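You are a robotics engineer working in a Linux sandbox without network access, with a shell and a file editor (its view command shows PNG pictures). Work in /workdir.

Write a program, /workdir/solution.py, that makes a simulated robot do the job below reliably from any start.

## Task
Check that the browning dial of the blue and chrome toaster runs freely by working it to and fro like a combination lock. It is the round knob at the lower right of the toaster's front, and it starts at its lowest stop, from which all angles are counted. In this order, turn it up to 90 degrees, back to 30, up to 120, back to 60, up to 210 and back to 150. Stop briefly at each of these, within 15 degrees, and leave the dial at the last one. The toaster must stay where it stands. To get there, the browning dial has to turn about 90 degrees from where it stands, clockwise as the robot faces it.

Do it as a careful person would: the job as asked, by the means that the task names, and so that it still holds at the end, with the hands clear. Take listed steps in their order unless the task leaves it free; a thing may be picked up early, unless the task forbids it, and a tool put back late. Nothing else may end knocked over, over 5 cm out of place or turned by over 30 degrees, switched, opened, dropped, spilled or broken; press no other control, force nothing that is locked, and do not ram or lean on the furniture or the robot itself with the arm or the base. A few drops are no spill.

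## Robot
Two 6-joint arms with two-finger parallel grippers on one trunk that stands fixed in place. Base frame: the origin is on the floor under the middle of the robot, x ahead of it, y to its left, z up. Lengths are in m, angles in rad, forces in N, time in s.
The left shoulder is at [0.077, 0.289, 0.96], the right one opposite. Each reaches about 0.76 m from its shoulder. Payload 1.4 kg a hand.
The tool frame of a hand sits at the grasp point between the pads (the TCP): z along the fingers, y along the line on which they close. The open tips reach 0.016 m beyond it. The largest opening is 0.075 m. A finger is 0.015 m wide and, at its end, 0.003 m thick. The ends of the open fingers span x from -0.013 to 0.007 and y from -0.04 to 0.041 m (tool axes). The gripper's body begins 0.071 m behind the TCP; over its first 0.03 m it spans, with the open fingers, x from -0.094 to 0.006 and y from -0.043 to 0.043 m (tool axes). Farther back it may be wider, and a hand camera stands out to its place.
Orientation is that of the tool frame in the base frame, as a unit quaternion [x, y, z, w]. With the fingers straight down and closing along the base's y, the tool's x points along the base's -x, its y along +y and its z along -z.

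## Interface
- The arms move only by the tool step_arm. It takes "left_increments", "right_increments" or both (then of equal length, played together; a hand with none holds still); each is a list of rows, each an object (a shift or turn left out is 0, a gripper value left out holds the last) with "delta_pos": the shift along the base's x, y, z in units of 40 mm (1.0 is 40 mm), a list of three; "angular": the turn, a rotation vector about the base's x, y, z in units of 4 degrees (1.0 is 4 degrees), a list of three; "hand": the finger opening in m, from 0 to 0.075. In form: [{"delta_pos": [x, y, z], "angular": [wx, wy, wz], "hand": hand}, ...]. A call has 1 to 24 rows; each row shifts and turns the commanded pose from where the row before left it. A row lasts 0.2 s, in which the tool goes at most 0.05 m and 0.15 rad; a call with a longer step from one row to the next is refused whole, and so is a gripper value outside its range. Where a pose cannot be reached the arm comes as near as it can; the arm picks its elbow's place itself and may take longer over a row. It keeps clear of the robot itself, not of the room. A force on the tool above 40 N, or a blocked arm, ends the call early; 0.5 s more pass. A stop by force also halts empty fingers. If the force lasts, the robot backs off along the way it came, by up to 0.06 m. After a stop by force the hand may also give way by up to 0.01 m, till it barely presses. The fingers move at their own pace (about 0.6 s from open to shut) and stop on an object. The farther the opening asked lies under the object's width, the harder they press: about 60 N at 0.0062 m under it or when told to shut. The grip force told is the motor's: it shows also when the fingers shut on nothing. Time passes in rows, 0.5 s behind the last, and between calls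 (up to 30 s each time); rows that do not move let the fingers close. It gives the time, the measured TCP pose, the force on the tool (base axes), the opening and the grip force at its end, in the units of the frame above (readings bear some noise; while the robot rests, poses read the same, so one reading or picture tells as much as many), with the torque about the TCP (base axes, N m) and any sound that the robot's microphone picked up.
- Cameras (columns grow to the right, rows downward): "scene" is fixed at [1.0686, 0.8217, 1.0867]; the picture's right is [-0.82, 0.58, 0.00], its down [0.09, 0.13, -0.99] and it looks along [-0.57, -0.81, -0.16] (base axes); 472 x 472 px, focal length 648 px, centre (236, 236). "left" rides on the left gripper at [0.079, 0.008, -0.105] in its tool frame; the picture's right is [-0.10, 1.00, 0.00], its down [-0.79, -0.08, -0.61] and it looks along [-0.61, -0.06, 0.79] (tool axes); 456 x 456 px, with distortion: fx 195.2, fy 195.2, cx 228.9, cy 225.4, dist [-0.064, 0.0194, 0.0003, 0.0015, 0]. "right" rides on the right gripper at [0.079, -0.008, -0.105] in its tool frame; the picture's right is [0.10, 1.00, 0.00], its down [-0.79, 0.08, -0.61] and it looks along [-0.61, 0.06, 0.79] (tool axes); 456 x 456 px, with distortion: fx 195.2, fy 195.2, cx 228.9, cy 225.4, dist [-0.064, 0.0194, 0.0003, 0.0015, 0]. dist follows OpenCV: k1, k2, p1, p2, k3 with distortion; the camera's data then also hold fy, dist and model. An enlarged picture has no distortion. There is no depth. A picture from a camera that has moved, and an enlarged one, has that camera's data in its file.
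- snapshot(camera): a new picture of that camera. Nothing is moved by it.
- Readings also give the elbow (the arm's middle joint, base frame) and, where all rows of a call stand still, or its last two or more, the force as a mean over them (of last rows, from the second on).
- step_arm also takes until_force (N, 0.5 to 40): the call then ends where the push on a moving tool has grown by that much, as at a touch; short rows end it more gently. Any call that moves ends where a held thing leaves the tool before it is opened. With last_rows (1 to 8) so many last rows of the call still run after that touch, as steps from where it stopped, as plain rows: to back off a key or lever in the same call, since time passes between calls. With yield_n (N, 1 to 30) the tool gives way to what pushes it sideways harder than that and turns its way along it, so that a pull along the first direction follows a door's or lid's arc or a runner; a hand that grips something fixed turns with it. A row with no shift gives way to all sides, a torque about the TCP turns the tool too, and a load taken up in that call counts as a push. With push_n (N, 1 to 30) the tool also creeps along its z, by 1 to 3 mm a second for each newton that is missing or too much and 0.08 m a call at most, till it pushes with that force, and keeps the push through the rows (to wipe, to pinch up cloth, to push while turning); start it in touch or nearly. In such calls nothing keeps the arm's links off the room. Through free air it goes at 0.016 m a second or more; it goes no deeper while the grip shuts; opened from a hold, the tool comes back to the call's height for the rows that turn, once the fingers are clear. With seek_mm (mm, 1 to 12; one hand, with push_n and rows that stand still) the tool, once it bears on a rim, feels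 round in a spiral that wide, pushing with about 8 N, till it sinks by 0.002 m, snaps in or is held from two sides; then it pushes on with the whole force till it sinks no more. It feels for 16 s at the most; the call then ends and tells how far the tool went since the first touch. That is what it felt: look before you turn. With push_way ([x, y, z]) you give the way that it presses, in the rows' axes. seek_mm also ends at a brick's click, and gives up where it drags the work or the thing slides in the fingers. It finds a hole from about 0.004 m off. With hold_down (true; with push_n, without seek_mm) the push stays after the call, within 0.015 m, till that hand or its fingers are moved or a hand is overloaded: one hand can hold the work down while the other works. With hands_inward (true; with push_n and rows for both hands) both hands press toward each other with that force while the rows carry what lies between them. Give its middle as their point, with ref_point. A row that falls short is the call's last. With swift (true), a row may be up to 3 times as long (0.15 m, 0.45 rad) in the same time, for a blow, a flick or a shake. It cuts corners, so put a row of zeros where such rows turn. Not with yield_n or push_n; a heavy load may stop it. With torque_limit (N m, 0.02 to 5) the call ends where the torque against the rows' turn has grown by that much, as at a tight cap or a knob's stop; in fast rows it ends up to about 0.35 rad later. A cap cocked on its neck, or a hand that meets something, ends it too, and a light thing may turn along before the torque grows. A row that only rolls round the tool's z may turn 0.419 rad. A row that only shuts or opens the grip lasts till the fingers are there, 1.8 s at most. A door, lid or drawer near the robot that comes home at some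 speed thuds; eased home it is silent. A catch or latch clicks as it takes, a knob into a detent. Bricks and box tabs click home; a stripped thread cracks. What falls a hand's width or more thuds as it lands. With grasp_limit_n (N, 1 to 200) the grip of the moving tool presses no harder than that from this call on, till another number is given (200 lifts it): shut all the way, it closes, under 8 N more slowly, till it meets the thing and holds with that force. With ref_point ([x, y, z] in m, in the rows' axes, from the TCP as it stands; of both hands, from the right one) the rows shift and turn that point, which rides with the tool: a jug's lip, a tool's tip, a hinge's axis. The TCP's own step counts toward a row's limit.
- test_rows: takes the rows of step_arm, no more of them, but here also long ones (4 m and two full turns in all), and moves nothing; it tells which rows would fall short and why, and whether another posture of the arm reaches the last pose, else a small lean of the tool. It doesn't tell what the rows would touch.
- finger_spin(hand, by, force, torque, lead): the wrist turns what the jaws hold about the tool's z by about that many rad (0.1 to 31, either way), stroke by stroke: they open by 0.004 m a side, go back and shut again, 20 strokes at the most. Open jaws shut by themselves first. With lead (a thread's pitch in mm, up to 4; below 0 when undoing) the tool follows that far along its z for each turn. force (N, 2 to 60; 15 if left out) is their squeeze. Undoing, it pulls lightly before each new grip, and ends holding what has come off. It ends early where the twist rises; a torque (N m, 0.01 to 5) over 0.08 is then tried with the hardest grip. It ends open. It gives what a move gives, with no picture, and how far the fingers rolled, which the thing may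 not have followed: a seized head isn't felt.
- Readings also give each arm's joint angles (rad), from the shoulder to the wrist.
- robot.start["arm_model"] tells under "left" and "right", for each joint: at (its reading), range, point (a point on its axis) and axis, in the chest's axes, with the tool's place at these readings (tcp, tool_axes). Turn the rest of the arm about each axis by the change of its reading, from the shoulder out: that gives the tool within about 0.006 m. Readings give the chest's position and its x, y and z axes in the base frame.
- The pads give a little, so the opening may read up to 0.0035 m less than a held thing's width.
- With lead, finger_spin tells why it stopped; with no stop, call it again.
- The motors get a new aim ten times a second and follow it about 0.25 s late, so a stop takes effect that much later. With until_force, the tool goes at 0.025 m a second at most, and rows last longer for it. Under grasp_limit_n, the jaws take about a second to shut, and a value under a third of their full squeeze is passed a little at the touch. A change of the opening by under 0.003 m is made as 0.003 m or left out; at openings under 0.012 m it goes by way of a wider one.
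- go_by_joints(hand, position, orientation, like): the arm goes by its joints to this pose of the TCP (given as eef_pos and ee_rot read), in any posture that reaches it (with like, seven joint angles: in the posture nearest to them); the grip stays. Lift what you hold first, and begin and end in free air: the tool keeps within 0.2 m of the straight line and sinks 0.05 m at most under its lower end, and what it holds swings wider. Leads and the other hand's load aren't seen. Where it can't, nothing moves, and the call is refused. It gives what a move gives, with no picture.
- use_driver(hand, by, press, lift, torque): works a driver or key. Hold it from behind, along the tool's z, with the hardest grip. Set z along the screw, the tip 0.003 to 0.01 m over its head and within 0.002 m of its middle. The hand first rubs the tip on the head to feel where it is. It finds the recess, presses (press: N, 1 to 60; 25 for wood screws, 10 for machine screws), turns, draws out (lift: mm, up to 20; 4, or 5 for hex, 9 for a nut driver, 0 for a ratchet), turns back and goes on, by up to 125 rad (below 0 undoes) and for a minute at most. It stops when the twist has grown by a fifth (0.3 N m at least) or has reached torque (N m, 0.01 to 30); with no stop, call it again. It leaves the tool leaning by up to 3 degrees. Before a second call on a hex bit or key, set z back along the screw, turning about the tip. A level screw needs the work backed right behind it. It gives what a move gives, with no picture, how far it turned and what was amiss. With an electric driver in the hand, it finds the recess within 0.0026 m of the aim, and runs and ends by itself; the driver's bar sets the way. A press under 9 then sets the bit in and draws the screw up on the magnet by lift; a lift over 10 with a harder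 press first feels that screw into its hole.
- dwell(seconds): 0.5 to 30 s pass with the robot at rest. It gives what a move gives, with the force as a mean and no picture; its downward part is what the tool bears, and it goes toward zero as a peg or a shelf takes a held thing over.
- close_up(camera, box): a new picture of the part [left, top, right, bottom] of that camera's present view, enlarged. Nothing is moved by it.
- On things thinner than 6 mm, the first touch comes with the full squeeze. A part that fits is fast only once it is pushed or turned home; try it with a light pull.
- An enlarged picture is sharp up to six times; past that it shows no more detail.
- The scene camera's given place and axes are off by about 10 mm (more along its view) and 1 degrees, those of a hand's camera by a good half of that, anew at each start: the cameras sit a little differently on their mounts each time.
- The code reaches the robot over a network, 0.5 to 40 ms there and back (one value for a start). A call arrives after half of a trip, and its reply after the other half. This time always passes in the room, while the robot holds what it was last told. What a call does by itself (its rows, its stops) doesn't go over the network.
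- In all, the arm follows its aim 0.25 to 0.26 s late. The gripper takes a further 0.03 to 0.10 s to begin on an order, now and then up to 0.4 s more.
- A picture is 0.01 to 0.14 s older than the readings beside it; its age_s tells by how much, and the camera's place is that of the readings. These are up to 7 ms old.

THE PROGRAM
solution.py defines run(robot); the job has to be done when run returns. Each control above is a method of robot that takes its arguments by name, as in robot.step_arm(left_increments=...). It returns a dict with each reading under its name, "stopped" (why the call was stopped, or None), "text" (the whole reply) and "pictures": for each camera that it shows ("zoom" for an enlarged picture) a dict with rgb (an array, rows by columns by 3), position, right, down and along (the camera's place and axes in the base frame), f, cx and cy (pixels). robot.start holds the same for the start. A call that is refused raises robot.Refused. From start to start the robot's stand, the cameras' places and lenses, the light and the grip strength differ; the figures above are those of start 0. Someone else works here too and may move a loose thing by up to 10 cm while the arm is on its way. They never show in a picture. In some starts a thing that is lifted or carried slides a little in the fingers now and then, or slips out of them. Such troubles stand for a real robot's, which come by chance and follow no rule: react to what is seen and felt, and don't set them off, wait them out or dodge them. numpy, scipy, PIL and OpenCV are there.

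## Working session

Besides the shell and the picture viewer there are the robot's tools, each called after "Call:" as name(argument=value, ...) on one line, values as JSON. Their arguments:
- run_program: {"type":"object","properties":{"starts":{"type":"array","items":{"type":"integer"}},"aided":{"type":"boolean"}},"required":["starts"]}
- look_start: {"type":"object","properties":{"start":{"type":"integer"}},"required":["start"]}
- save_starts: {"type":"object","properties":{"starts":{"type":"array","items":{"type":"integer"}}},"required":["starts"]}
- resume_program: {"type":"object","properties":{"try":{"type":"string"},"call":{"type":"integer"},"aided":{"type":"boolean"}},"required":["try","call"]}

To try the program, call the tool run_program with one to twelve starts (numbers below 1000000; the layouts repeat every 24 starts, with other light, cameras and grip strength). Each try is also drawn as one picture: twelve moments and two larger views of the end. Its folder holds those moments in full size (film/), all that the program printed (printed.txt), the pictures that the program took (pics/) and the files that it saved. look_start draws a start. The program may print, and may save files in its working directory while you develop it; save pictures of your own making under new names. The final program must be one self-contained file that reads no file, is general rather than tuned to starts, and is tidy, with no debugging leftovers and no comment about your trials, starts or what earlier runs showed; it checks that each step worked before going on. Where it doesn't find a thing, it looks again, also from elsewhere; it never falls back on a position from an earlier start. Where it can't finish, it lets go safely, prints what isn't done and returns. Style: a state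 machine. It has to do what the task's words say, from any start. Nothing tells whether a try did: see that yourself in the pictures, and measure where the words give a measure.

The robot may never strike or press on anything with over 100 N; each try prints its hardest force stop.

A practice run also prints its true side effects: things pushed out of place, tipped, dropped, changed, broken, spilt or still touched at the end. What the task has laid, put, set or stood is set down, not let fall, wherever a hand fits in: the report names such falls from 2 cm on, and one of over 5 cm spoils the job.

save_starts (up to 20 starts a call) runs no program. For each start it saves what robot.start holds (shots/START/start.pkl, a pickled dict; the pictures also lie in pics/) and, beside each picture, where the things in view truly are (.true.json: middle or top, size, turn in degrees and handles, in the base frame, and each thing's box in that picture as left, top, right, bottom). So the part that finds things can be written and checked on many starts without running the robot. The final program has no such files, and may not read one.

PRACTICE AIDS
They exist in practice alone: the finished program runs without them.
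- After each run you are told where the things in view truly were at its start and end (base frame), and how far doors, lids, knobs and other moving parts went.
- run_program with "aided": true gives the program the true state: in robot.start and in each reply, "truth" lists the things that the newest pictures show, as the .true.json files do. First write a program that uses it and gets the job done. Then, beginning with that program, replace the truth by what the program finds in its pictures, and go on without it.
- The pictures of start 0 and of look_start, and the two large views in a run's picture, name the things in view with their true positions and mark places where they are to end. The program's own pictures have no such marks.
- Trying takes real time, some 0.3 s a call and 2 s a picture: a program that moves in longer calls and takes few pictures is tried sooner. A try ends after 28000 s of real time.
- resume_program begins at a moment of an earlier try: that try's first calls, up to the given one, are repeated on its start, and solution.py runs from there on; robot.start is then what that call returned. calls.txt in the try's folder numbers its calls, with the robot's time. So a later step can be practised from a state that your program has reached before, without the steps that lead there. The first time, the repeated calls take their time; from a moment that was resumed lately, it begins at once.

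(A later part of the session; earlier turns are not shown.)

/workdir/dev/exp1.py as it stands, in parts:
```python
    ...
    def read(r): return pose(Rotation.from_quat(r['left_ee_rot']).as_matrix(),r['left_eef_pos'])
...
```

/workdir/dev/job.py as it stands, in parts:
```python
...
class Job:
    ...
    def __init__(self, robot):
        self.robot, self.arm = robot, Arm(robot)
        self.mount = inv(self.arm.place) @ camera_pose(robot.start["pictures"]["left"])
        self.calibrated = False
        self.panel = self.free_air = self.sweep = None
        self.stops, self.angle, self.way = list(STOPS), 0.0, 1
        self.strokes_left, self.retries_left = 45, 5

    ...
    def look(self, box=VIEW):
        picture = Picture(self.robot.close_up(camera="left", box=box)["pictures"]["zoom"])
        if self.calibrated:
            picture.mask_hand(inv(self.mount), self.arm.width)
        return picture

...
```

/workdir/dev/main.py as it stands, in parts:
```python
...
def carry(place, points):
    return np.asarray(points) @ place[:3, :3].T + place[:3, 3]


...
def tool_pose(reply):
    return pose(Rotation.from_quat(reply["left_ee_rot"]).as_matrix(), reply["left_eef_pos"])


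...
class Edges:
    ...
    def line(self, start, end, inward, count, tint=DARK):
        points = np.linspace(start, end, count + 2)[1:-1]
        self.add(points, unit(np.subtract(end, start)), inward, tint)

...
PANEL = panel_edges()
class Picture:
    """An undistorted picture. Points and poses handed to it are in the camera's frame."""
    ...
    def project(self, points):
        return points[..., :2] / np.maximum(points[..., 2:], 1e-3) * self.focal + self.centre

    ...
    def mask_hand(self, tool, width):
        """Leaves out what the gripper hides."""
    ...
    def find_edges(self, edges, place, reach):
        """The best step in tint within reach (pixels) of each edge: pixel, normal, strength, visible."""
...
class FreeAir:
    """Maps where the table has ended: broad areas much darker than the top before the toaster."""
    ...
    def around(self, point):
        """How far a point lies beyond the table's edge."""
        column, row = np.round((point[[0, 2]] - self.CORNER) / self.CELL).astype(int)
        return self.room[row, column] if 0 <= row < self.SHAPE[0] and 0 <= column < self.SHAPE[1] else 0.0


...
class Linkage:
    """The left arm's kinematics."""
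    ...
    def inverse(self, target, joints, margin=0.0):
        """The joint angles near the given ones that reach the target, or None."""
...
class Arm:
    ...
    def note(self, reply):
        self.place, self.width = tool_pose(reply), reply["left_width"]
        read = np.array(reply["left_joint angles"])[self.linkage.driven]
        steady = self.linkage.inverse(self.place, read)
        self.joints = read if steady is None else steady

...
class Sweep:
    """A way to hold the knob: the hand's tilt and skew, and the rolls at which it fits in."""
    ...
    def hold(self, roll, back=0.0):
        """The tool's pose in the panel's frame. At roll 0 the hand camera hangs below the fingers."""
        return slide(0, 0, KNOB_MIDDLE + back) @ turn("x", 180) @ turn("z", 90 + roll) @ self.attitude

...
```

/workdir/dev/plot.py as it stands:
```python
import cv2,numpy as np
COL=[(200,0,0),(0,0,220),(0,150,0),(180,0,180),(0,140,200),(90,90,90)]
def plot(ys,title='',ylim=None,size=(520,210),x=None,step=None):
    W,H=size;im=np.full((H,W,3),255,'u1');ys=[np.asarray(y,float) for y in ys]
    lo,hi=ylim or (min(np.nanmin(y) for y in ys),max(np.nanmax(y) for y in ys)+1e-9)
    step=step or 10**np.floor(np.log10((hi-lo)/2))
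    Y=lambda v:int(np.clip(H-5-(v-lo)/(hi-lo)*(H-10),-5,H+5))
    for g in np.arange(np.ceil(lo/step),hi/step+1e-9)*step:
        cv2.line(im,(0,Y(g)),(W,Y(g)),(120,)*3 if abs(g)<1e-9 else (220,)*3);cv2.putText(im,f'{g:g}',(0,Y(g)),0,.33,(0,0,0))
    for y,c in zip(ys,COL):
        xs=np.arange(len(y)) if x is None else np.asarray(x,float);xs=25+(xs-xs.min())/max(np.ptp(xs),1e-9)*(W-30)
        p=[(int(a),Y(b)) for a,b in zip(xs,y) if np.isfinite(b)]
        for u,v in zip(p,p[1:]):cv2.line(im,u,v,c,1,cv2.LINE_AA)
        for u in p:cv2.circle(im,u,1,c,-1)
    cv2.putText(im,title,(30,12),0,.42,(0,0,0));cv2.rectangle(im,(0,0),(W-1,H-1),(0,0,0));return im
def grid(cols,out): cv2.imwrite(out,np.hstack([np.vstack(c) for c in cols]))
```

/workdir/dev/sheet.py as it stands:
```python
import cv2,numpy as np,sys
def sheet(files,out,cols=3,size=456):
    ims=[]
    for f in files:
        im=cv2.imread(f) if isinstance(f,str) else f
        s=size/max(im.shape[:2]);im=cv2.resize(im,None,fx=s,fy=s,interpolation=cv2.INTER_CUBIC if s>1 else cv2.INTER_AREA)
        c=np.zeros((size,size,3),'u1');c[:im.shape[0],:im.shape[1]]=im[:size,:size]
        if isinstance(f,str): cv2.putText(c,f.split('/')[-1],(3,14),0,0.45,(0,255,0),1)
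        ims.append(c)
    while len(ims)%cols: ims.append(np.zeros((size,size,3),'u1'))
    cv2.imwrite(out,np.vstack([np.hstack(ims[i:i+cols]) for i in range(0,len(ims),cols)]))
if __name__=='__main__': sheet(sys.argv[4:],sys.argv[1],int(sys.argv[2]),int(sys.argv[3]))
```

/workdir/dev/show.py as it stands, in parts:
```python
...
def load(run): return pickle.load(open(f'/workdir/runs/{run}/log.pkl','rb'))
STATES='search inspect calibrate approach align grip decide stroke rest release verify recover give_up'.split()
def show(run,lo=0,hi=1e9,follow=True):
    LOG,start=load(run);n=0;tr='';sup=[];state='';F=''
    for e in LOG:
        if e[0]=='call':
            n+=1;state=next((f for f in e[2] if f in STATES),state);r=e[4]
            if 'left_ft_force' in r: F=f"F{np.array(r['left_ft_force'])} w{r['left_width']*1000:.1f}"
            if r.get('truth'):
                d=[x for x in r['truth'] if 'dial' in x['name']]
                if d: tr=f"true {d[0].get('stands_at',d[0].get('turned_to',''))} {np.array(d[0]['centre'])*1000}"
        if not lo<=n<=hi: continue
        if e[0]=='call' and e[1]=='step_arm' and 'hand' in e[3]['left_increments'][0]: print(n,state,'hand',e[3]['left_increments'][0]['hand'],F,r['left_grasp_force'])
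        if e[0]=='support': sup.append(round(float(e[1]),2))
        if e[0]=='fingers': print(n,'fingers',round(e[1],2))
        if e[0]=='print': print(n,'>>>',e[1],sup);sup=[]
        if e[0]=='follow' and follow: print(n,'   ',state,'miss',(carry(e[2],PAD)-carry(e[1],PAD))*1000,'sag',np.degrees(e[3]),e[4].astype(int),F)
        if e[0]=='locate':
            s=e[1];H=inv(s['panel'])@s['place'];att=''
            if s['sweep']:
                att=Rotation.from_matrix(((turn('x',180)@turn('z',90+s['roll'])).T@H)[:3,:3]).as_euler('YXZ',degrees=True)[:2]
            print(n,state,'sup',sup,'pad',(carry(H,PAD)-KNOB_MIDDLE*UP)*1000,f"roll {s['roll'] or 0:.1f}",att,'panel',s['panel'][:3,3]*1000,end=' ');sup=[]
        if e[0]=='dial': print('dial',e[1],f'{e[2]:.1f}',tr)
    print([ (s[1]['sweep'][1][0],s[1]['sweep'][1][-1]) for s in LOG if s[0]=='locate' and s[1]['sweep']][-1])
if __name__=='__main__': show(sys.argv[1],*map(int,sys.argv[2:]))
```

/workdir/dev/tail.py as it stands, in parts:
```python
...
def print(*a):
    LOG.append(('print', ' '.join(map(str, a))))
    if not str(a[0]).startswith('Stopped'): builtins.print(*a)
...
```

View /workdir/runs/007_start1/film.png

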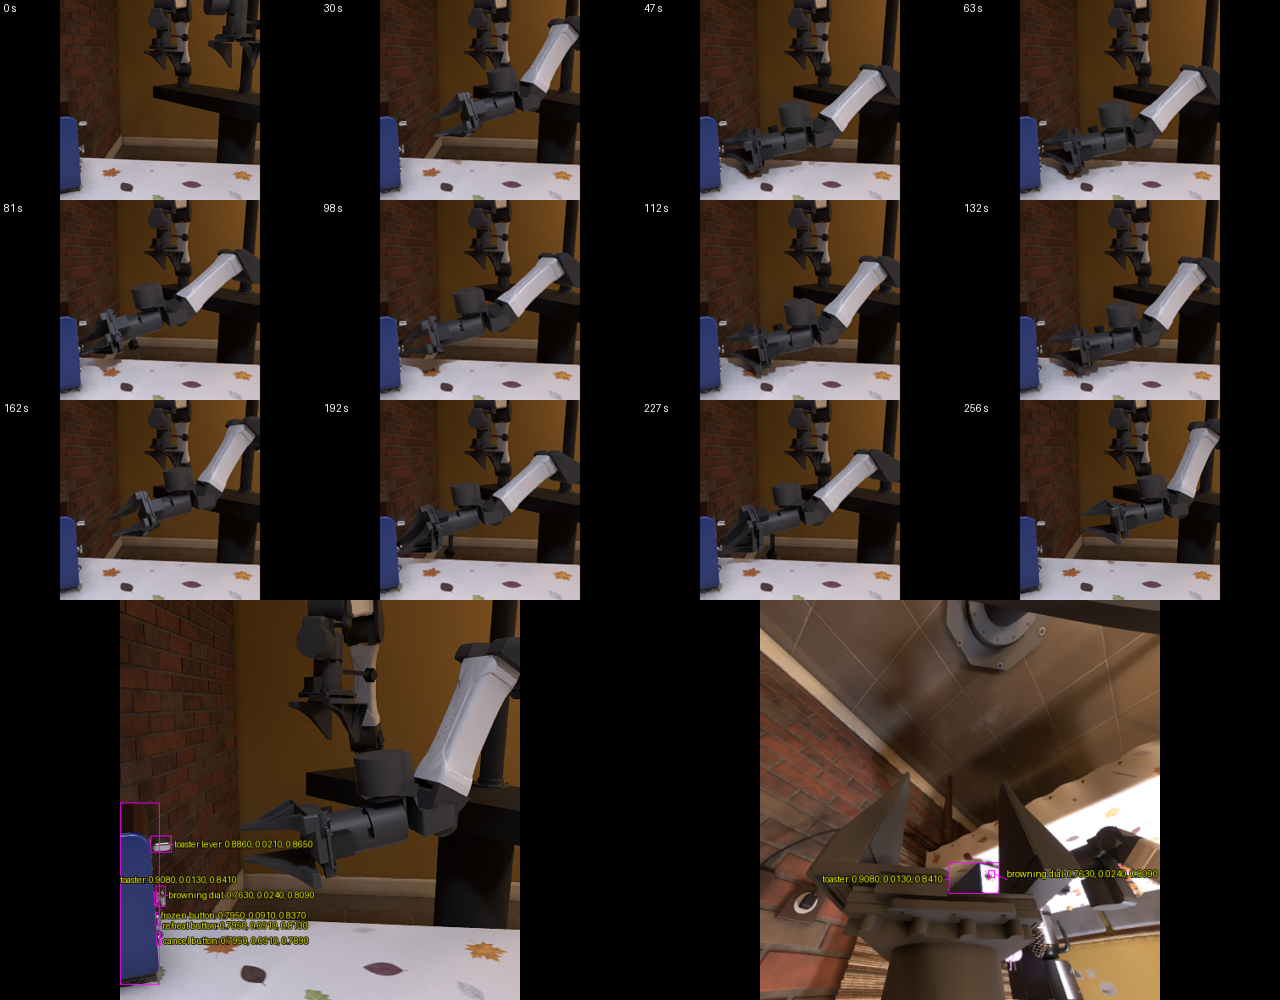

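```bash
cd /workdir; sed -i "s/{d\[0\].get('stands_at',d\[0\].get('turned_to',''))}/{d[0]['now']}/" dev/show.py
python - <<'E'
import re
s=open('/workdir/dev/show.py').read()
s=s.replace("""s['panel'][:3,3]*1000,end=' ');sup=[]""","""s['panel'][:3,3]*1000,tr);sup=[]""").replace("""print('dial',e[1],f'{e[2]:.1f}',tr)""","""print('        dial',e[1],f'{e[2]:.1f}')""")
open('/workdir/dev/show.py','w').write(s)
E
python dev/show.py 007_start1 76 145 | grep -v "  dial True"; python dev/show.py 007_start0 | grep -B12 -A3 "not where"
```

```text
76 stroke sup [0.78] pad [ 0.6  0.2 -1.0] roll -84.7 [ 9.9 -8.9] panel [765.6  17.8 818.0] true 30.9 [760.0  26.0 809.0]
77 >>> Stopped at 32 degrees for 30. []
78     stroke miss [ 0.5 -0.8  1.6] sag [ 0.1 -0.1 -0.2  0.3  0.2 -0.1] [ 1 -1  1  1  1 -1] F[15.7 -5.3 -7.1] w24.1
79 stroke sup [0.91] pad [ 0.3 -0.7 -0.8] roll -45.0 [ 8.8 -8.0] panel [766.2  16.8 819.9] true 70.5 [760.0  26.0 809.0]
80 release hand 0.04 F[ 7.1 -3.4 -4.0] w40.3 0.1
81     release miss [-1.2  1.5 -2.9] sag [ 0.1 -0.0 -0.5  0.4  0.0  0.1] [-1 -1  1 -1 -1 -1] F[ 7.0 -2.9 -3.0] w40.3
82     align miss [-0.2 -0.4 -0.7] sag [ 0.1 -0.0 -0.4  0.2  0.1  0.2] [-1  1 -1 -1 -1  1] F[-2.2  1.2  2.3] w40.3
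83     align miss [ 1.4  1.9 -0.0] sag [ 0.1 -0.1 -0.3  0.2  0.1  0.2] [-1  1  1 -1  1  1] F[ 3.3 -1.1  0.9] w40.3
84     align miss [-1.8 -1.4 -1.9] sag [ 0.1 -0.1 -0.5  0.3  0.1  0.0] [ 1 -1  1 -1 -1  1] F[13.0 -3.3 -7.3] w40.3
85     align miss [0.9 0.6 1.6] sag [ 0.1 -0.0 -0.4  0.3  0.0  0.0] [-1 -1 -1  1  1 -1] F[ 7.3 -1.3 -5.9] w40.3
86 align sup [0.9] pad [ 0.6  1.7 16.4] roll -90.3 [10.1 -8.7] panel [765.9  18.6 820.3] true 70.5 [760.0  26.0 809.0]
87     grip miss [-1.2  0.4 -1.1] sag [ 0.2 -0.2 -0.5  0.7  0.4 -0.1] [ 1  1 -1  1  1  1] F[-12.5   4.6   4.2] w40.3
88     grip miss [ 0.4  1.2 -0.3] sag [ 0.2 -0.1 -0.7  0.8  0.2 -0.0] [ 1 -1 -1  1  1 -1] F[ 3.0 -0.5 -2.9] w40.3
89     grip miss [ 1.5 -1.1  3.5] sag [ 0.2 -0.2 -0.1  0.3  0.2 -0.0] [ 1  1 -1  1 -1  1] F[-14.3   4.5   6.9] w40.3
90 grip sup [0.8] pad [-2.1  6.1 -1.9] roll -90.2 [ 9.9 -7.9] panel [765.1  16.2 817.5] true 63.0 [761.0  26.0 809.0]
91     grip miss [-0.5 -1.6 -1.4] sag [ 0.1 -0.3  0.1  0.2  0.2 -0.0] [ 1  1  1 -1 -1  1] F[-1.7 -0.1  2.0] w40.3
92     grip miss [-1.1  0.9 -4.4] sag [ 0.1 -0.4 -0.2  0.2  0.3 -0.0] [-1 -1  1 -1 -1  1] F[11.4 -3.8 -5.7] w40.3
93     grip miss [ 0.4 -1.3  3.4] sag [ 0.1 -0.3 -0.1  0.3  0.2 -0.0] [ 1 -1 -1 -1  1  1] F[-1.2  0.6 -2.6] w40.3
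94 grip sup [0.75] pad [-0.7 -3.2 -7.4] roll -88.1 [5.9 1.5] panel [758.5  16.5 823.2] true 63.0 [761.0  26.0 809.0]
95     grip miss [ 0.1  1.1 -0.1] sag [ 0.1 -0.2 -0.1  0.2  0.2 -0.1] [-1 -1 -1  1 -1  1] F[-4.9  1.4 -1.4] w40.3
96 grip sup [0.76] pad [3.4 5.6 6.8] roll -92.6 [ 13.8 -17.1] panel [766.7  19.0 819.5] true 63.0 [761.0  26.0 809.0]
97     grip miss [-4.4 -3.9  8.7] sag [ 0.2  0.1 -0.3  0.5  0.8 -0.1] [ 1  1 -1 -1  1 -1] F[-16.5   6.2   7.2] w40.3
98     grip miss [-4.3 -4.1  8.6] sag [ 0.4  0.3 -0.4  0.8  1.4 -0.3] [ 1  1 -1  1  1  1] F[-7.0  4.2  5.2] w40.3
99     grip miss [-4.8 -4.6  7.8] sag [ 0.5  0.6 -0.5  1.2  2.0 -0.3] [ 1  1 -1  1  1 -1] F[-20.9   7.9   9.6] w39.9
100 grip sup [0.75] pad [ 1.4 11.4  5.8] roll -90.9 [13.5 -7.7] panel [768.5  14.1 816.4] true 56.2 [764.0  24.0 809.0]
101     grip miss [ 0.8 -0.2 -6.6] sag [ 0.3  0.5 -0.6  0.9  1.4 -0.2] [ 1  1 -1  1  1 -1] F[-9.3  3.5  4.6] w40.3
102     grip miss [ 1.2  1.9 -3.7] sag [ 0.2  0.4 -0.7  0.9  0.8 -0.1] [-1 -1 -1 -1 -1  1] F[-5.5  1.8  0.6] w40.3
103     grip miss [ 0.7  0.7 -3.1] sag [ 0.2  0.3 -0.6  0.8  0.5 -0.0] [-1 -1 -1 -1 -1  1] F[-8.6  2.3  1.8] w40.3
104 grip sup [0.8] pad [ 1.3 -5.4 -0.1] roll -89.9 [ 9.7 -8.3] panel [769.3  16.0 818.7] true 53.1 [764.0  24.0 809.0]
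105     grip miss [-0.8 -0.1 -5.3] sag [ 0.1  0.3 -0.9  0.8  0.2 -0.0] [-1 -1  1 -1 -1  1] F[11.0 -3.8 -7.8] w40.3
106     grip miss [ 0.1 -1.5  2.9] sag [ 0.0  0.5 -1.1  0.9 -0.0  0.0] [-1 -1 -1 -1 -1  1] F[-7.9  2.3  1.5] w40.3
107     grip miss [ 1.2 -0.3  6.0] sag [ 0.0  0.5 -0.8  0.9  0.1 -0.1] [-1  1 -1  1 -1  1] F[-4.3  0.6  2.8] w40.3
108 grip sup [0.76] pad [ 1.1  7.5 -1.9] roll -90.5 [ 9.9 -8.1] panel [769.5  17.4 817.3] true 53.1 [764.0  24.0 809.0]
108 >>> grip: the fingers do not line up with the knob []
109     recover miss [-0.8  0.4 -7.2] sag [ 0.0  0.3 -0.7  0.6  0.1 -0.1] [-1 -1  1 -1 -1  1] F[ 9.8 -3.4 -5.9] w40.3
110     recover miss [ 1.3  0.3 -3.0] sag [ 0.0  0.0 -0.5  0.5  0.0 -0.2] [-1 -1  1 -1 -1  1] F[ 4.6 -1.7 -4.0] w40.3
111 search hand 0.075 F[ 1.8 -1.4 -2.3] w74.9 0.2
112     search miss [-0.6  0.5  3.1] sag [ 0.1  0.2 -0.3  0.3  0.2  0.1] [ 1 -1 -1  1  1 -1] F[ 0.2 -0.2 -2.3] w74.9
114 inspect hand 0.075 F[ 0.6  0.7 -1.9] w74.9 0.2
115     inspect miss [ 0.2  1.2 -2.6] sag [ 0.2  0.1 -0.4  0.3  0.3  0.2] [-1  1 -1  1 -1 -1] F[ 1.8 -0.9  1.9] w74.9
116 inspect sup [0.96, 0.96, 0.96, 0.96, 0.97] pad [-14.4 163.3 182.7] roll -4.9 [45.0 -2.8] panel [775.0  18.3 819.4] true 52.2 [764.0  24.0 809.0]
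118 approach hand 0.04 F[-1.4  0.7  0.0] w38.8 0.0
119     approach miss [-2.1 -0.4 -3.1] sag [ 0.1  0.0 -0.7  0.5  0.1  0.1] [ 1  1 -1 -1  1  1] F[-6.5  3.1  3.4] w38.8
120 approach sup [0.96] pad [-4.1 47.2 77.4] roll -57.7 [ 5.5 -8.3] panel [769.6  15.6 819.6] true 52.2 [764.0  24.0 809.0]
121     approach miss [-0.5 -0.6  0.7] sag [ 0.0  0.1 -0.8  0.6  0.0 -0.0] [ 1  1 -1  1  1  1] F[-9.3  3.9  3.9] w38.8
122 approach sup [0.93] pad [-0.2 16.9 45.3] roll -60.2 [ 5.3 -7.9] panel [769.5  14.9 818.6] true 52.2 [764.0  24.0 809.0]
123     align miss [ 0.1 -0.9  1.5] sag [ 0.0  0.1 -0.7  0.7  0.0  0.1] [-1  1 -1  1 -1  1] F[-8.6  1.9  3.5] w38.8
124 align sup [0.89] pad [ 3.2  1.9 16.3] roll -90.1 [ 5.0 -8.0] panel [769.2  17.5 818.4] true 52.2 [764.0  24.0 809.0]
125     align miss [ 0.3 -0.8 -0.8] sag [-0.0 -0.0 -0.5  0.6 -0.0  0.2] [-1  1  1 -1 -1 -1] F[ 3.3 -1.0  1.1] w38.8
126 align sup [0.9] pad [ 0.7 -1.1 16.8] roll -89.7 [ 4.9 -8.0] panel [768.6  17.8 818.6] true 52.2 [764.0  24.0 809.0]
127     grip miss [-0.7  0.5  1.6] sag [-0.0  0.3 -1.0  0.8 -0.1  0.2] [-1  1 -1  1 -1 -1] F[-9.6  2.9  4.3] w38.8
128     grip miss [-0.2  0.3  0.3] sag [-0.0  0.3 -1.2  1.0 -0.2  0.1] [-1  1 -1  1 -1 -1] F[-8.0  1.1  3.6] w38.8
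129 grip sup [0.88] pad [-0.3  0.9  0.6] roll -89.8 [ 5.0 -8.1] panel [769.0  17.6 818.1] true 52.2 [764.0  24.0 809.0]
130 grip hand 0.0 F[-5.5  0.9  2.6] w24.5 8.3
131 grip sup [0.87] pad [-0.2 -0.0 -0.8] roll -89.5 [ 5.1 -7.8] panel [768.5  17.6 818.2] true 52.1 [764.0  24.0 809.0]
132     stroke miss [ 1.0 -2.5  2.0] sag [-0.0  0.3 -1.2  1.0 -0.2  0.1] [ 1 -1  1 -1  1 -1] F[ 9.9 -3.4 -6.0] w24.5
133 stroke sup [0.71] pad [ 0.1 -0.5 -0.4] roll -30.2 [ 5.2 -6.5] panel [770.0  15.2 820.8] true 110.3 [764.0  24.0 809.0]
134 release hand 0.04 F[ 5.9 -1.7 -2.5] w39.5 0.0
135     release miss [ 0.8 -0.4 -3.0] sag [ 0.0  0.1 -0.7  0.7  0.1  0.1] [ 1 -1  1 -1  1  1] F[ 9.7 -3.3 -4.7] w39.5
136     align miss [ 0.6  0.8 -2.3] sag [ 0.0 -0.1 -0.5  0.5  0.1  0.1] [-1  1 -1  1 -1  1] F[-12.3   4.5   5.0] w39.5
137     align miss [-0.6 -1.3 -1.4] sag [ 0.0 -0.2 -0.4  0.5  0.2  0.1] [ 1 -1  1 -1 -1  1] F[ 6.5 -2.8 -3.9] w39.5
138     align miss [-0.3 -0.6 -1.7] sag [-0.0 -0.3 -0.4  0.4  0.2  0.2] [ 1 -1  1 -1  1 -1] F[ 1.3  0.7 -2.4] w39.5
139 align sup [0.89] pad [ 0.8 -1.0 19.0] roll -43.6 [ 5.8 -8.3] panel [770.9  15.2 820.4] true 110.3 [764.0  24.0 809.0]
140     grip miss [ 0.1 -0.3 -0.2] sag [-0.1 -0.3 -0.3  0.2 -0.0  0.3] [ 1  1 -1  1  1 -1] F[-3.8  1.5  2.9] w39.5
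141 grip sup [0.84] pad [-0.5  1.6 -1.5] roll -43.4 [ 4.1 -8.4] panel [769.4  14.9 818.5] true 110.1 [764.0  24.0 809.0]
142 grip hand 0.0 F[-4.1  1.8  2.5] w24.1 12.4
143 grip sup [0.86] pad [-1.9  1.4 -2.2] roll -43.3 [ 3.7 -8.6] panel [769.1  14.7 818.8] true 110.3 [764.0  23.0 809.0]
144     stroke miss [0.3 0.6 1.1] sag [-0.1 -0.3 -0.3  0.2 -0.0  0.3] [ 1 -1  1 -1  1 -1] F[ 3.3 -1.6 -1.9] w24.1
145 stroke sup [0.76] pad [-1.4  1.5 -1.4] roll -33.7 [ 4.1 -8.3] panel [770.2  15.2 820.2] true 119.8 [764.0  23.0 809.0]
(-90, -30)
9 fingers 0.94
10 approach hand 0.04 F[ 0.2 -0.2  1.3] w39.0 0.0
11     approach miss [-0.1  0.3 -2.4] sag [ 0.0 -0.1 -0.1 -0.2 -0.0  0.1] [ 1  1 -1 -1 -1  1] F[-7.5  2.5  3.0] w39.0
12 approach sup [0.98] pad [-0.6 49.4 69.5] roll -72.6 [ 21.8 -13.3] panel [696.2 -56.6 819.9] true 0.0 [690.0 -44.0 809.0]
        dial True 2.2
13     approach miss [-1.6 -1.5 -0.8] sag [-0.1 -0.1 -0.2 -0.1 -0.1  0.0] [ 1  1 -1 -1  1  1] F[-6.2  3.2  3.0] w39.0
14 approach sup [0.84] pad [ 0.3 15.0 44.7] roll -72.6 [ 20.2 -11.9] panel [694.4 -57.6 819.1] true 0.0 [690.0 -44.0 809.0]
        dial True 0.8
15     align miss [ 0.9 -0.4  0.6] sag [-0.1 -0.2  0.0 -0.2 -0.0  0.1] [-1  1 -1 -1 -1  1] F[-4.7  1.4  3.3] w39.0
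16 align sup [0.72] pad [ 1.7  1.4 15.7] roll -94.8 [ 20.6 -12.2] panel [693.9 -55.3 818.4] true 0.0 [690.0 -44.0 809.0]
        dial True 1.2
17     grip miss [-0.2  0.6  0.5] sag [-0.0 -0.3  0.0  0.2  0.1 -0.1] [-1  1 -1  1  1  1] F[-8.6  3.5  3.6] w39.0
19 >>> grip: the toaster is not where it was seen [0.65, 0.63]
20     recover miss [-1.1 -1.0  1.9] sag [-0.1  0.0 -0.3  0.1 -0.1 -0.2] [ 1 -1  1 -1  1  1] F[ 6.9 -2.8 -1.9] w39.0
21     recover miss [ 2.2 -0.7 -1.1] sag [-0.1 -0.3  0.1  0.0 -0.0 -0.1] [ 1 -1  1 -1  1  1] F[ 7.4 -1.8 -3.6] w39.0
22 search hand 0.075 F[ 2.5 -1.2 -2.0] w75.0 0.0
```

```bash
cd /workdir; cat > dev/views.py <<'E'
import sys;sys.path.insert(0,'/workdir/dev')
from show import *
from sheet import sheet
def looks(run):
    LOG,start=load(run);n=0;out={};last=None;prev=None
    for e in LOG:
        if e[0]=='call':
            n+=1
            if 'left_eef_pos' in e[4]: read=e[4]
            if e[1]=='close_up':
                last=out[n]=dict(pic=e[4]['pictures']['zoom'],read=read,prev=prev,state=next((f for f in e[2] if f in STATES),''),n=n)
                d=[x for x in e[4].get('truth') or [] if 'dial' in x['name']];last['true']=d[0]['now'] if d else None
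        if e[0]=='locate': last['s']=prev=e[1]
    return out
def overlay(l,place=None,sc=1.2):
    s=l.get('s') or l['prev'];P=Picture(l['pic']);P.mask_hand(inv(s['mount']),l['read']['left_width'])
    if place is None: place=inv(tool_pose(l['read'])@s['mount'])@s['panel']
    im=l['pic']['rgb'][...,::-1].astype('f4');im=np.clip(im*(100/im.mean()),0,255).astype('u1');im=cv2.resize(im,None,fx=sc,fy=sc,interpolation=cv2.INTER_CUBIC)
    px,n,st,vis=P.find_edges(PANEL,place,3);at=P.project(carry(place,PANEL.points));ok=(np.abs(((at-px)*n).sum(1))<1)&(st>.5)
    for q,o,v in zip(at,ok,vis): cv2.circle(im,tuple(((q+.5)*sc-.5).round().astype(int).tolist()),2 if v else 1,((0,255,0) if o else (0,0,255)) if v else (255,255,0),-1)
    cv2.putText(im,f"{l['n']} {l['state']} roll {s['roll'] or 0:.0f}",(4,16),0,.55,(0,255,255),2)
    return im
if __name__=='__main__':
    ims=[]
    for a in sys.argv[1:]:
        run,ns=a.split(':');L=looks(run);ims+=[overlay(L[int(n)]) for n in ns.split(',')]
    sheet(ims,'/workdir/dev/a.png',3,540)
E
python dev/views.py 007_start1:32,94,96,133 007_start0:16,18
python - <<'E'
import sys;sys.path.insert(0,'/workdir/dev')
from views import *
ims=[]
for s in (0,1,2):
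    L=looks(f'007_start{s}');l=L[7];st=L[6]['s'];P=Picture(l['pic']);fa=FreeAir(P,inv(st['place']@st['mount'])@st['panel'])
    ims.append(l['pic']['rgb'][...,::-1].copy());ims.append(cv2.resize(cv2.applyColorMap(np.clip(fa.room*4000,0,255).astype('u1'),2),None,fx=4,fy=4,interpolation=0))
    print([round(float(fa.around(carry(Sweep(10,-4).hold(r,b),st['mount'][:3,3])))*1000) for b in (0,.018) for r in (-50,-40,-30,-20,-10)],[ (x['s']['sweep'][1][0],x['s']['sweep'][1][-1]) for x in L.values() if 's' in x and x['state']=='approach'])
sheet(ims,'/workdir/dev/b.png',6,260)
E
```

```text
[44, 38, 30, 20, 13, 40, 40, 38, 26, 20] [(-95, -50), (-95, -50), (45, 90), (45, 90)]
[46, 39, 32, 21, 13, 39, 38, 36, 29, 22] [(-90, -30), (-90, -45), (-85, -30), (-90, -30)]
[43, 35, 29, 18, 11, 36, 36, 35, 26, 20] [(55, 95), (45, 90)]
```

View /workdir/dev/a.png

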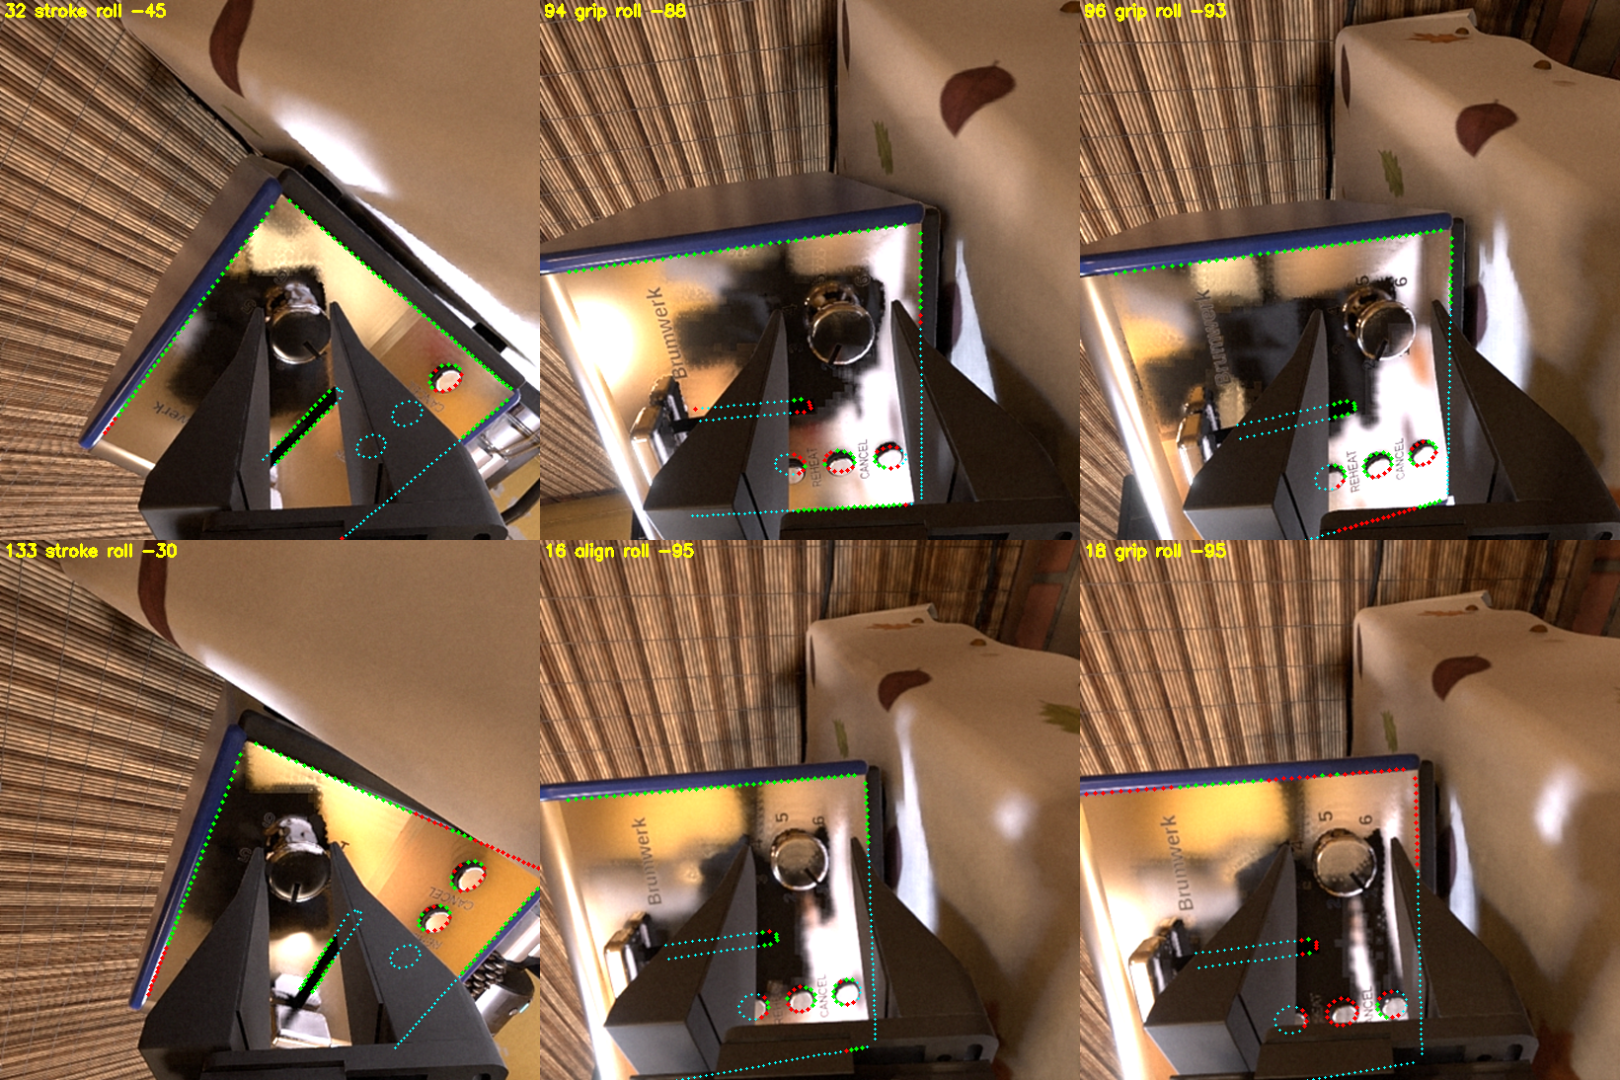

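View /workdir/dev/b.png

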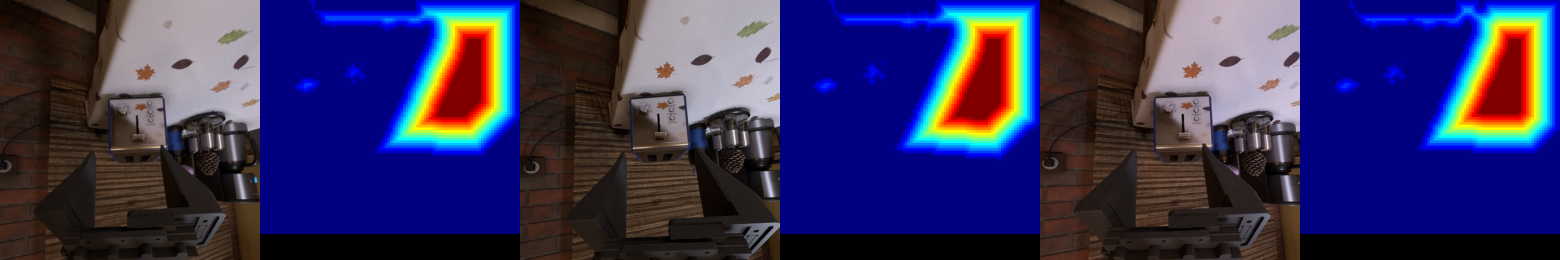

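```bash
cd /workdir; cat > dev/lag.py <<'E'
import sys;sys.path.insert(0,'/workdir/dev')
from show import *
import cv2
from plot import grid
def table(runs):
    R=[]
    for run in runs:
        LOG,start=load(run);K=Linkage(start);prev=K.home;paim=K.home;state=''
        for e in LOG:
            if e[0]=='call':
                state=next((f for f in e[2] if f in STATES),state)
                if 'left_eef_pos' in e[4]:
                    before=prev;q=np.array(e[4]['left_joint angles'])[K.driven];r=K.inverse(tool_pose(e[4]),q);prev=q if r is None else r;w=e[4]['left_width']
                    nrows=len(e[3].get('left_increments',[]))
            if e[0]=='follow':
                aim=K.inverse(e[5],prev);goal=K.inverse(e[1],prev)
                if state in('align','grip','release','approach'): R.append(dict(run=run,state=state,lag=np.degrees(aim-prev),moved=np.degrees(prev-before),want=np.degrees(goal-before),way=e[4],daim=np.degrees(aim-paim),n=nrows))
                paim=aim
    return R
def scatter(x,y,c,title,xl=3,yl=2,S=(530,330)):
    im=np.full((S[1],S[0],3),255,'u1');X=lambda v:int(S[0]/2*(1+np.clip(v/xl,-.98,.98)));Y=lambda v:int(S[1]/2*(1-np.clip(v/yl,-1,1)))
    for g in np.arange(-3,3.1,.5): cv2.line(im,(0,Y(g)),(S[0],Y(g)),(100 if g==0 else 215,)*3);cv2.line(im,(X(g),0),(X(g),S[1]),(100 if g==0 else 215,)*3)
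    for a,b,k in zip(x,y,c): cv2.circle(im,(X(a),Y(b)),2,(0,0,220) if k>0 else (220,0,0),-1)
    cv2.putText(im,title,(5,14),0,.5,(0,0,0));cv2.rectangle(im,(0,0),(S[0]-1,S[1]-1),(0,0,0));return im
if __name__=='__main__':
    R=table(sys.argv[1:]);A={k:np.array([r[k] for r in R]) for k in('lag','moved','want','way')}
    ims=[scatter(A['moved'][:,j],A['lag'][:,j],A['way'][:,j],f'joint {j}: lag vs moved (0.5 deg grid)') for j in range(6)]
    grid([ims[0::3],ims[1::3],ims[2::3]],'/workdir/dev/a.png')
E
python dev/lag.py 007_start0 007_start1 007_start2; for s in 0 2; do python dev/show.py 007_start$s | grep -E "^[0-9]+ grip sup" | cut -c1-125 | tail -26; done
```

```text
38 grip sup [0.92] pad [ 0.6  0.3 -0.5] roll 44.9 [14.6  7.4] panel [693.1 -52.7 820.5] true 0.0 [690.0 -44.0 809.0]
40 grip sup [0.91] pad [ 0.0 -0.1 -1.2] roll 45.0 [14.4  7.7] panel [692.7 -53.1 821.2] true 0.0 [690.0 -44.0 809.0]
54 grip sup [0.9] pad [-0.4 -1.0 -0.1] roll 44.9 [14.4  7.5] panel [693.2 -52.9 822.5] true 44.8 [690.0 -44.0 809.0]
56 grip sup [0.9] pad [-0.0 -0.1 -0.6] roll 44.5 [14.2  7.2] panel [693.3 -53.0 822.5] true 44.9 [690.0 -44.0 809.0]
72 grip sup [0.95] pad [-1.1  0.5  0.2] roll 65.5 [15.2  8.0] panel [690.9 -54.7 822.7] true 44.9 [690.0 -44.0 809.0]
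74 grip sup [0.9] pad [-0.5 -0.0  0.2] roll 65.2 [15.2  7.9] panel [690.4 -54.5 822.6] true 44.8 [690.0 -44.0 809.0]
86 grip sup [0.93] pad [-0.7  0.4 -0.7] roll 44.5 [14.8  7.8] panel [693.0 -53.2 820.9] true 69.9 [690.0 -44.0 809.0]
88 grip sup [0.92] pad [-0.1 -0.1 -1.0] roll 44.7 [14.9  8.1] panel [693.3 -52.6 821.2] true 69.4 [690.0 -44.0 809.0]
106 grip sup [0.9] pad [ 3.4  1.2 -0.4] roll 62.7 [14.5  7.9] panel [691.3 -52.7 821.5] true 69.2 [690.0 -44.0 809.0]
110 grip sup [0.91] pad [ 0.1 -0.8  0.2] roll 62.6 [15.0  8.3] panel [692.2 -52.3 822.6] true 69.2 [690.0 -44.0 809.0]
112 grip sup [0.95] pad [-0.5  0.0  0.0] roll 62.4 [15.2  8.1] panel [692.1 -52.1 822.2] true 69.3 [690.0 -44.0 809.0]
126 grip sup [0.92] pad [-0.5  0.5 -1.0] roll 44.9 [14.6  7.5] panel [692.9 -52.3 820.7] true 97.2 [690.0 -44.0 809.0]
128 grip sup [0.91] pad [ 1.0  0.9 -1.6] roll 45.1 [14.3  7.8] panel [693.1 -52.0 820.9] true 96.8 [690.0 -44.0 809.0]
141 grip sup [0.93] pad [-1.5  1.3 -1.3] roll 44.8 [14.9  7.6] panel [693.5 -52.1 821.2] true 142.2 [690.0 -44.0 809.0]
143 grip sup [0.93] pad [-0.2 -0.3 -1.0] roll 45.4 [14.8  7.9] panel [693.3 -51.6 821.2] true 140.9 [690.0 -43.0 809.0]
155 grip sup [0.94] pad [-1.1 -0.6  0.1] roll 59.6 [15.2  7.8] panel [691.1 -53.6 820.9] true 186.6 [690.0 -43.0 809.0]
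157 grip sup [0.93] pad [-2.7 -1.2  0.7] roll 59.8 [15.6  7.8] panel [690.8 -54.5 820.7] true 186.8 [690.0 -43.0 809.0]
171 grip sup [0.93] pad [2.9 0.2 0.5] roll 73.2 [14.5  6.6] panel [690.8 -51.5 821.2] true 171.8 [690.0 -43.0 809.0]
175 grip sup [0.9] pad [-0.5  4.8 -0.7] roll 73.1 [15.3  8.8] panel [691.3 -51.5 820.9] true 171.8 [690.0 -43.0 809.0]
179 grip sup [0.92] pad [-1.8 -2.5 -0.1] roll 73.1 [15.0  7.8] panel [691.1 -52.2 822.5] true 171.8 [690.0 -43.0 809.0]
183 grip sup [0.93] pad [-2.1  3.0 -1.5] roll 73.0 [15.6  7.8] panel [690.3 -53.4 822.1] true 171.8 [690.0 -43.0 809.0]
187 grip sup [0.93] pad [ 0.3  3.7 -0.8] roll 73.1 [14.9  6.9] panel [690.1 -52.7 820.7] true 171.8 [690.0 -43.0 809.0]
191 grip sup [0.92] pad [0.5 0.8 0.4] roll 73.0 [14.9  8.5] panel [690.6 -52.1 821.0] true 171.8 [690.0 -43.0 809.0]
193 grip sup [0.9] pad [ 1.0  0.5 -0.3] roll 73.0 [15.0  7.9] panel [690.7 -52.3 821.1] true 171.7 [690.0 -43.0 809.0]
23 grip sup [0.94] pad [ 0.4  0.5 -0.1] roll 44.9 [14.6  7.4] panel [728.5 -14.1 829.1] true 0.0 [725.0  -9.0 809.0]
25 grip sup [0.93] pad [-1.8 -1.7  0.5] roll 45.2 [14.8  7.4] panel [728.3 -14.2 828.7] true 0.1 [725.0  -9.0 809.0]
37 grip sup [0.94] pad [0.0 0.7 0.2] roll 45.0 [14.7  7.9] panel [728.4 -14.2 828.6] true 45.0 [725.0  -9.0 809.0]
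39 grip sup [0.93] pad [-1.3 -1.1  0.4] roll 45.1 [14.9  7.8] panel [728.2 -14.5 828.4] true 45.2 [725.0  -9.0 809.0]
54 grip sup [0.93] pad [4.5 3.5 0.5] roll 66.3 [14.6  7.3] panel [726.9 -14.5 828.7] true 44.9 [725.0  -9.0 809.0]
58 grip sup [0.93] pad [-0.6 -0.6 -0.5] roll 66.1 [14.8  8.4] panel [726.9 -14.8 830.3] true 44.9 [725.0  -9.0 809.0]
60 grip sup [0.95] pad [-0.8 -0.2 -0.5] roll 66.2 [15.1  8.6] panel [726.8 -14.6 830.2] true 45.0 [725.0  -9.0 809.0]
72 grip sup [0.93] pad [0.6 1.7 0.3] roll 44.5 [15.1  7.8] panel [728.6 -14.2 828.4] true 69.1 [725.0  -9.0 809.0]
74 grip sup [0.93] pad [ 0.4  0.5 -0.5] roll 44.5 [14.7  8.3] panel [728.4 -14.7 828.8] true 68.9 [725.0  -9.0 809.0]
89 grip sup [0.96] pad [ 0.9  2.7 -0.7] roll 59.7 [15.0  7.5] panel [726.8 -14.8 828.8] true 68.5 [725.0  -9.0 809.0]
93 grip sup [0.94] pad [ 0.7  5.2 -1.5] roll 59.3 [14.8  7.4] panel [727.2 -14.4 828.4] true 68.5 [725.0  -9.0 809.0]
97 grip sup [0.94] pad [ 0.5 -1.6 -0.2] roll 59.3 [14.9  8.0] panel [727.0 -15.1 830.0] true 68.5 [725.0  -9.0 809.0]
99 grip sup [0.97] pad [ 0.4  0.4 -0.8] roll 59.3 [14.8  7.9] panel [727.7 -14.7 830.6] true 68.5 [725.0  -9.0 809.0]
117 grip sup [0.94] pad [-1.1  3.0 -0.3] roll 44.9 [14.9  7.5] panel [727.1 -16.7 828.3] true 98.8 [725.0  -9.0 809.0]
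121 grip sup [0.94] pad [ 0.8  1.6 -1.1] roll 44.8 [14.7  8.0] panel [727.6 -17.1 829.9] true 98.8 [725.0  -9.0 809.0]
123 grip sup [0.95] pad [ 3.8  3.8 -2.2] roll 44.7 [14.3  8.1] panel [728.0 -16.6 830.3] true 98.0 [725.0  -9.0 809.0]
138 grip sup [0.93] pad [-1.5  3.4 -0.9] roll 44.7 [15.1  7.4] panel [727.5 -17.1 827.8] true 144.2 [725.0  -9.0 809.0]
140 grip sup [0.94] pad [ 0.2 -1.0  0.3] roll 44.7 [14.8  7.9] panel [727.7 -17.2 828.7] true 144.2 [725.0  -9.0 809.0]
142 grip sup [0.92] pad [-1.2 -1.1 -0.1] roll 44.9 [14.7  7.8] panel [727.2 -17.9 828.9] true 144.1 [725.0  -9.0 809.0]
153 grip sup [0.94] pad [ 0.0  1.9 -0.1] roll 60.7 [15.0  7.6] panel [727.6 -14.5 828.3] true 189.0 [725.0  -9.0 809.0]
155 grip sup [0.91] pad [-3.3 -1.6  0.6] roll 60.8 [15.2  8.0] panel [726.9 -15.7 828.6] true 189.4 [725.0  -9.0 809.0]
172 grip sup [0.97] pad [ 3.8 -0.1  0.8] roll 73.0 [14.8  7.5] panel [726.4 -14.7 828.9] true 173.9 [725.0  -9.0 809.0]
176 grip sup [0.94] pad [ 0.4  4.8 -1.1] roll 73.0 [14.9  7.4] panel [726.5 -14.6 828.2] true 173.9 [725.0  -9.0 809.0]
179 grip sup [0.96] pad [ 0.1 -1.8 -0.1] roll 73.2 [15.0  8.4] panel [726.5 -14.7 830.5] true 173.9 [725.0  -9.0 809.0]
181 grip sup [0.99] pad [ 1.1  0.5 -1.4] roll 73.0 [15.1  8.9] panel [727.0 -14.7 830.3] true 173.3 [725.0  -9.0 809.0]
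```

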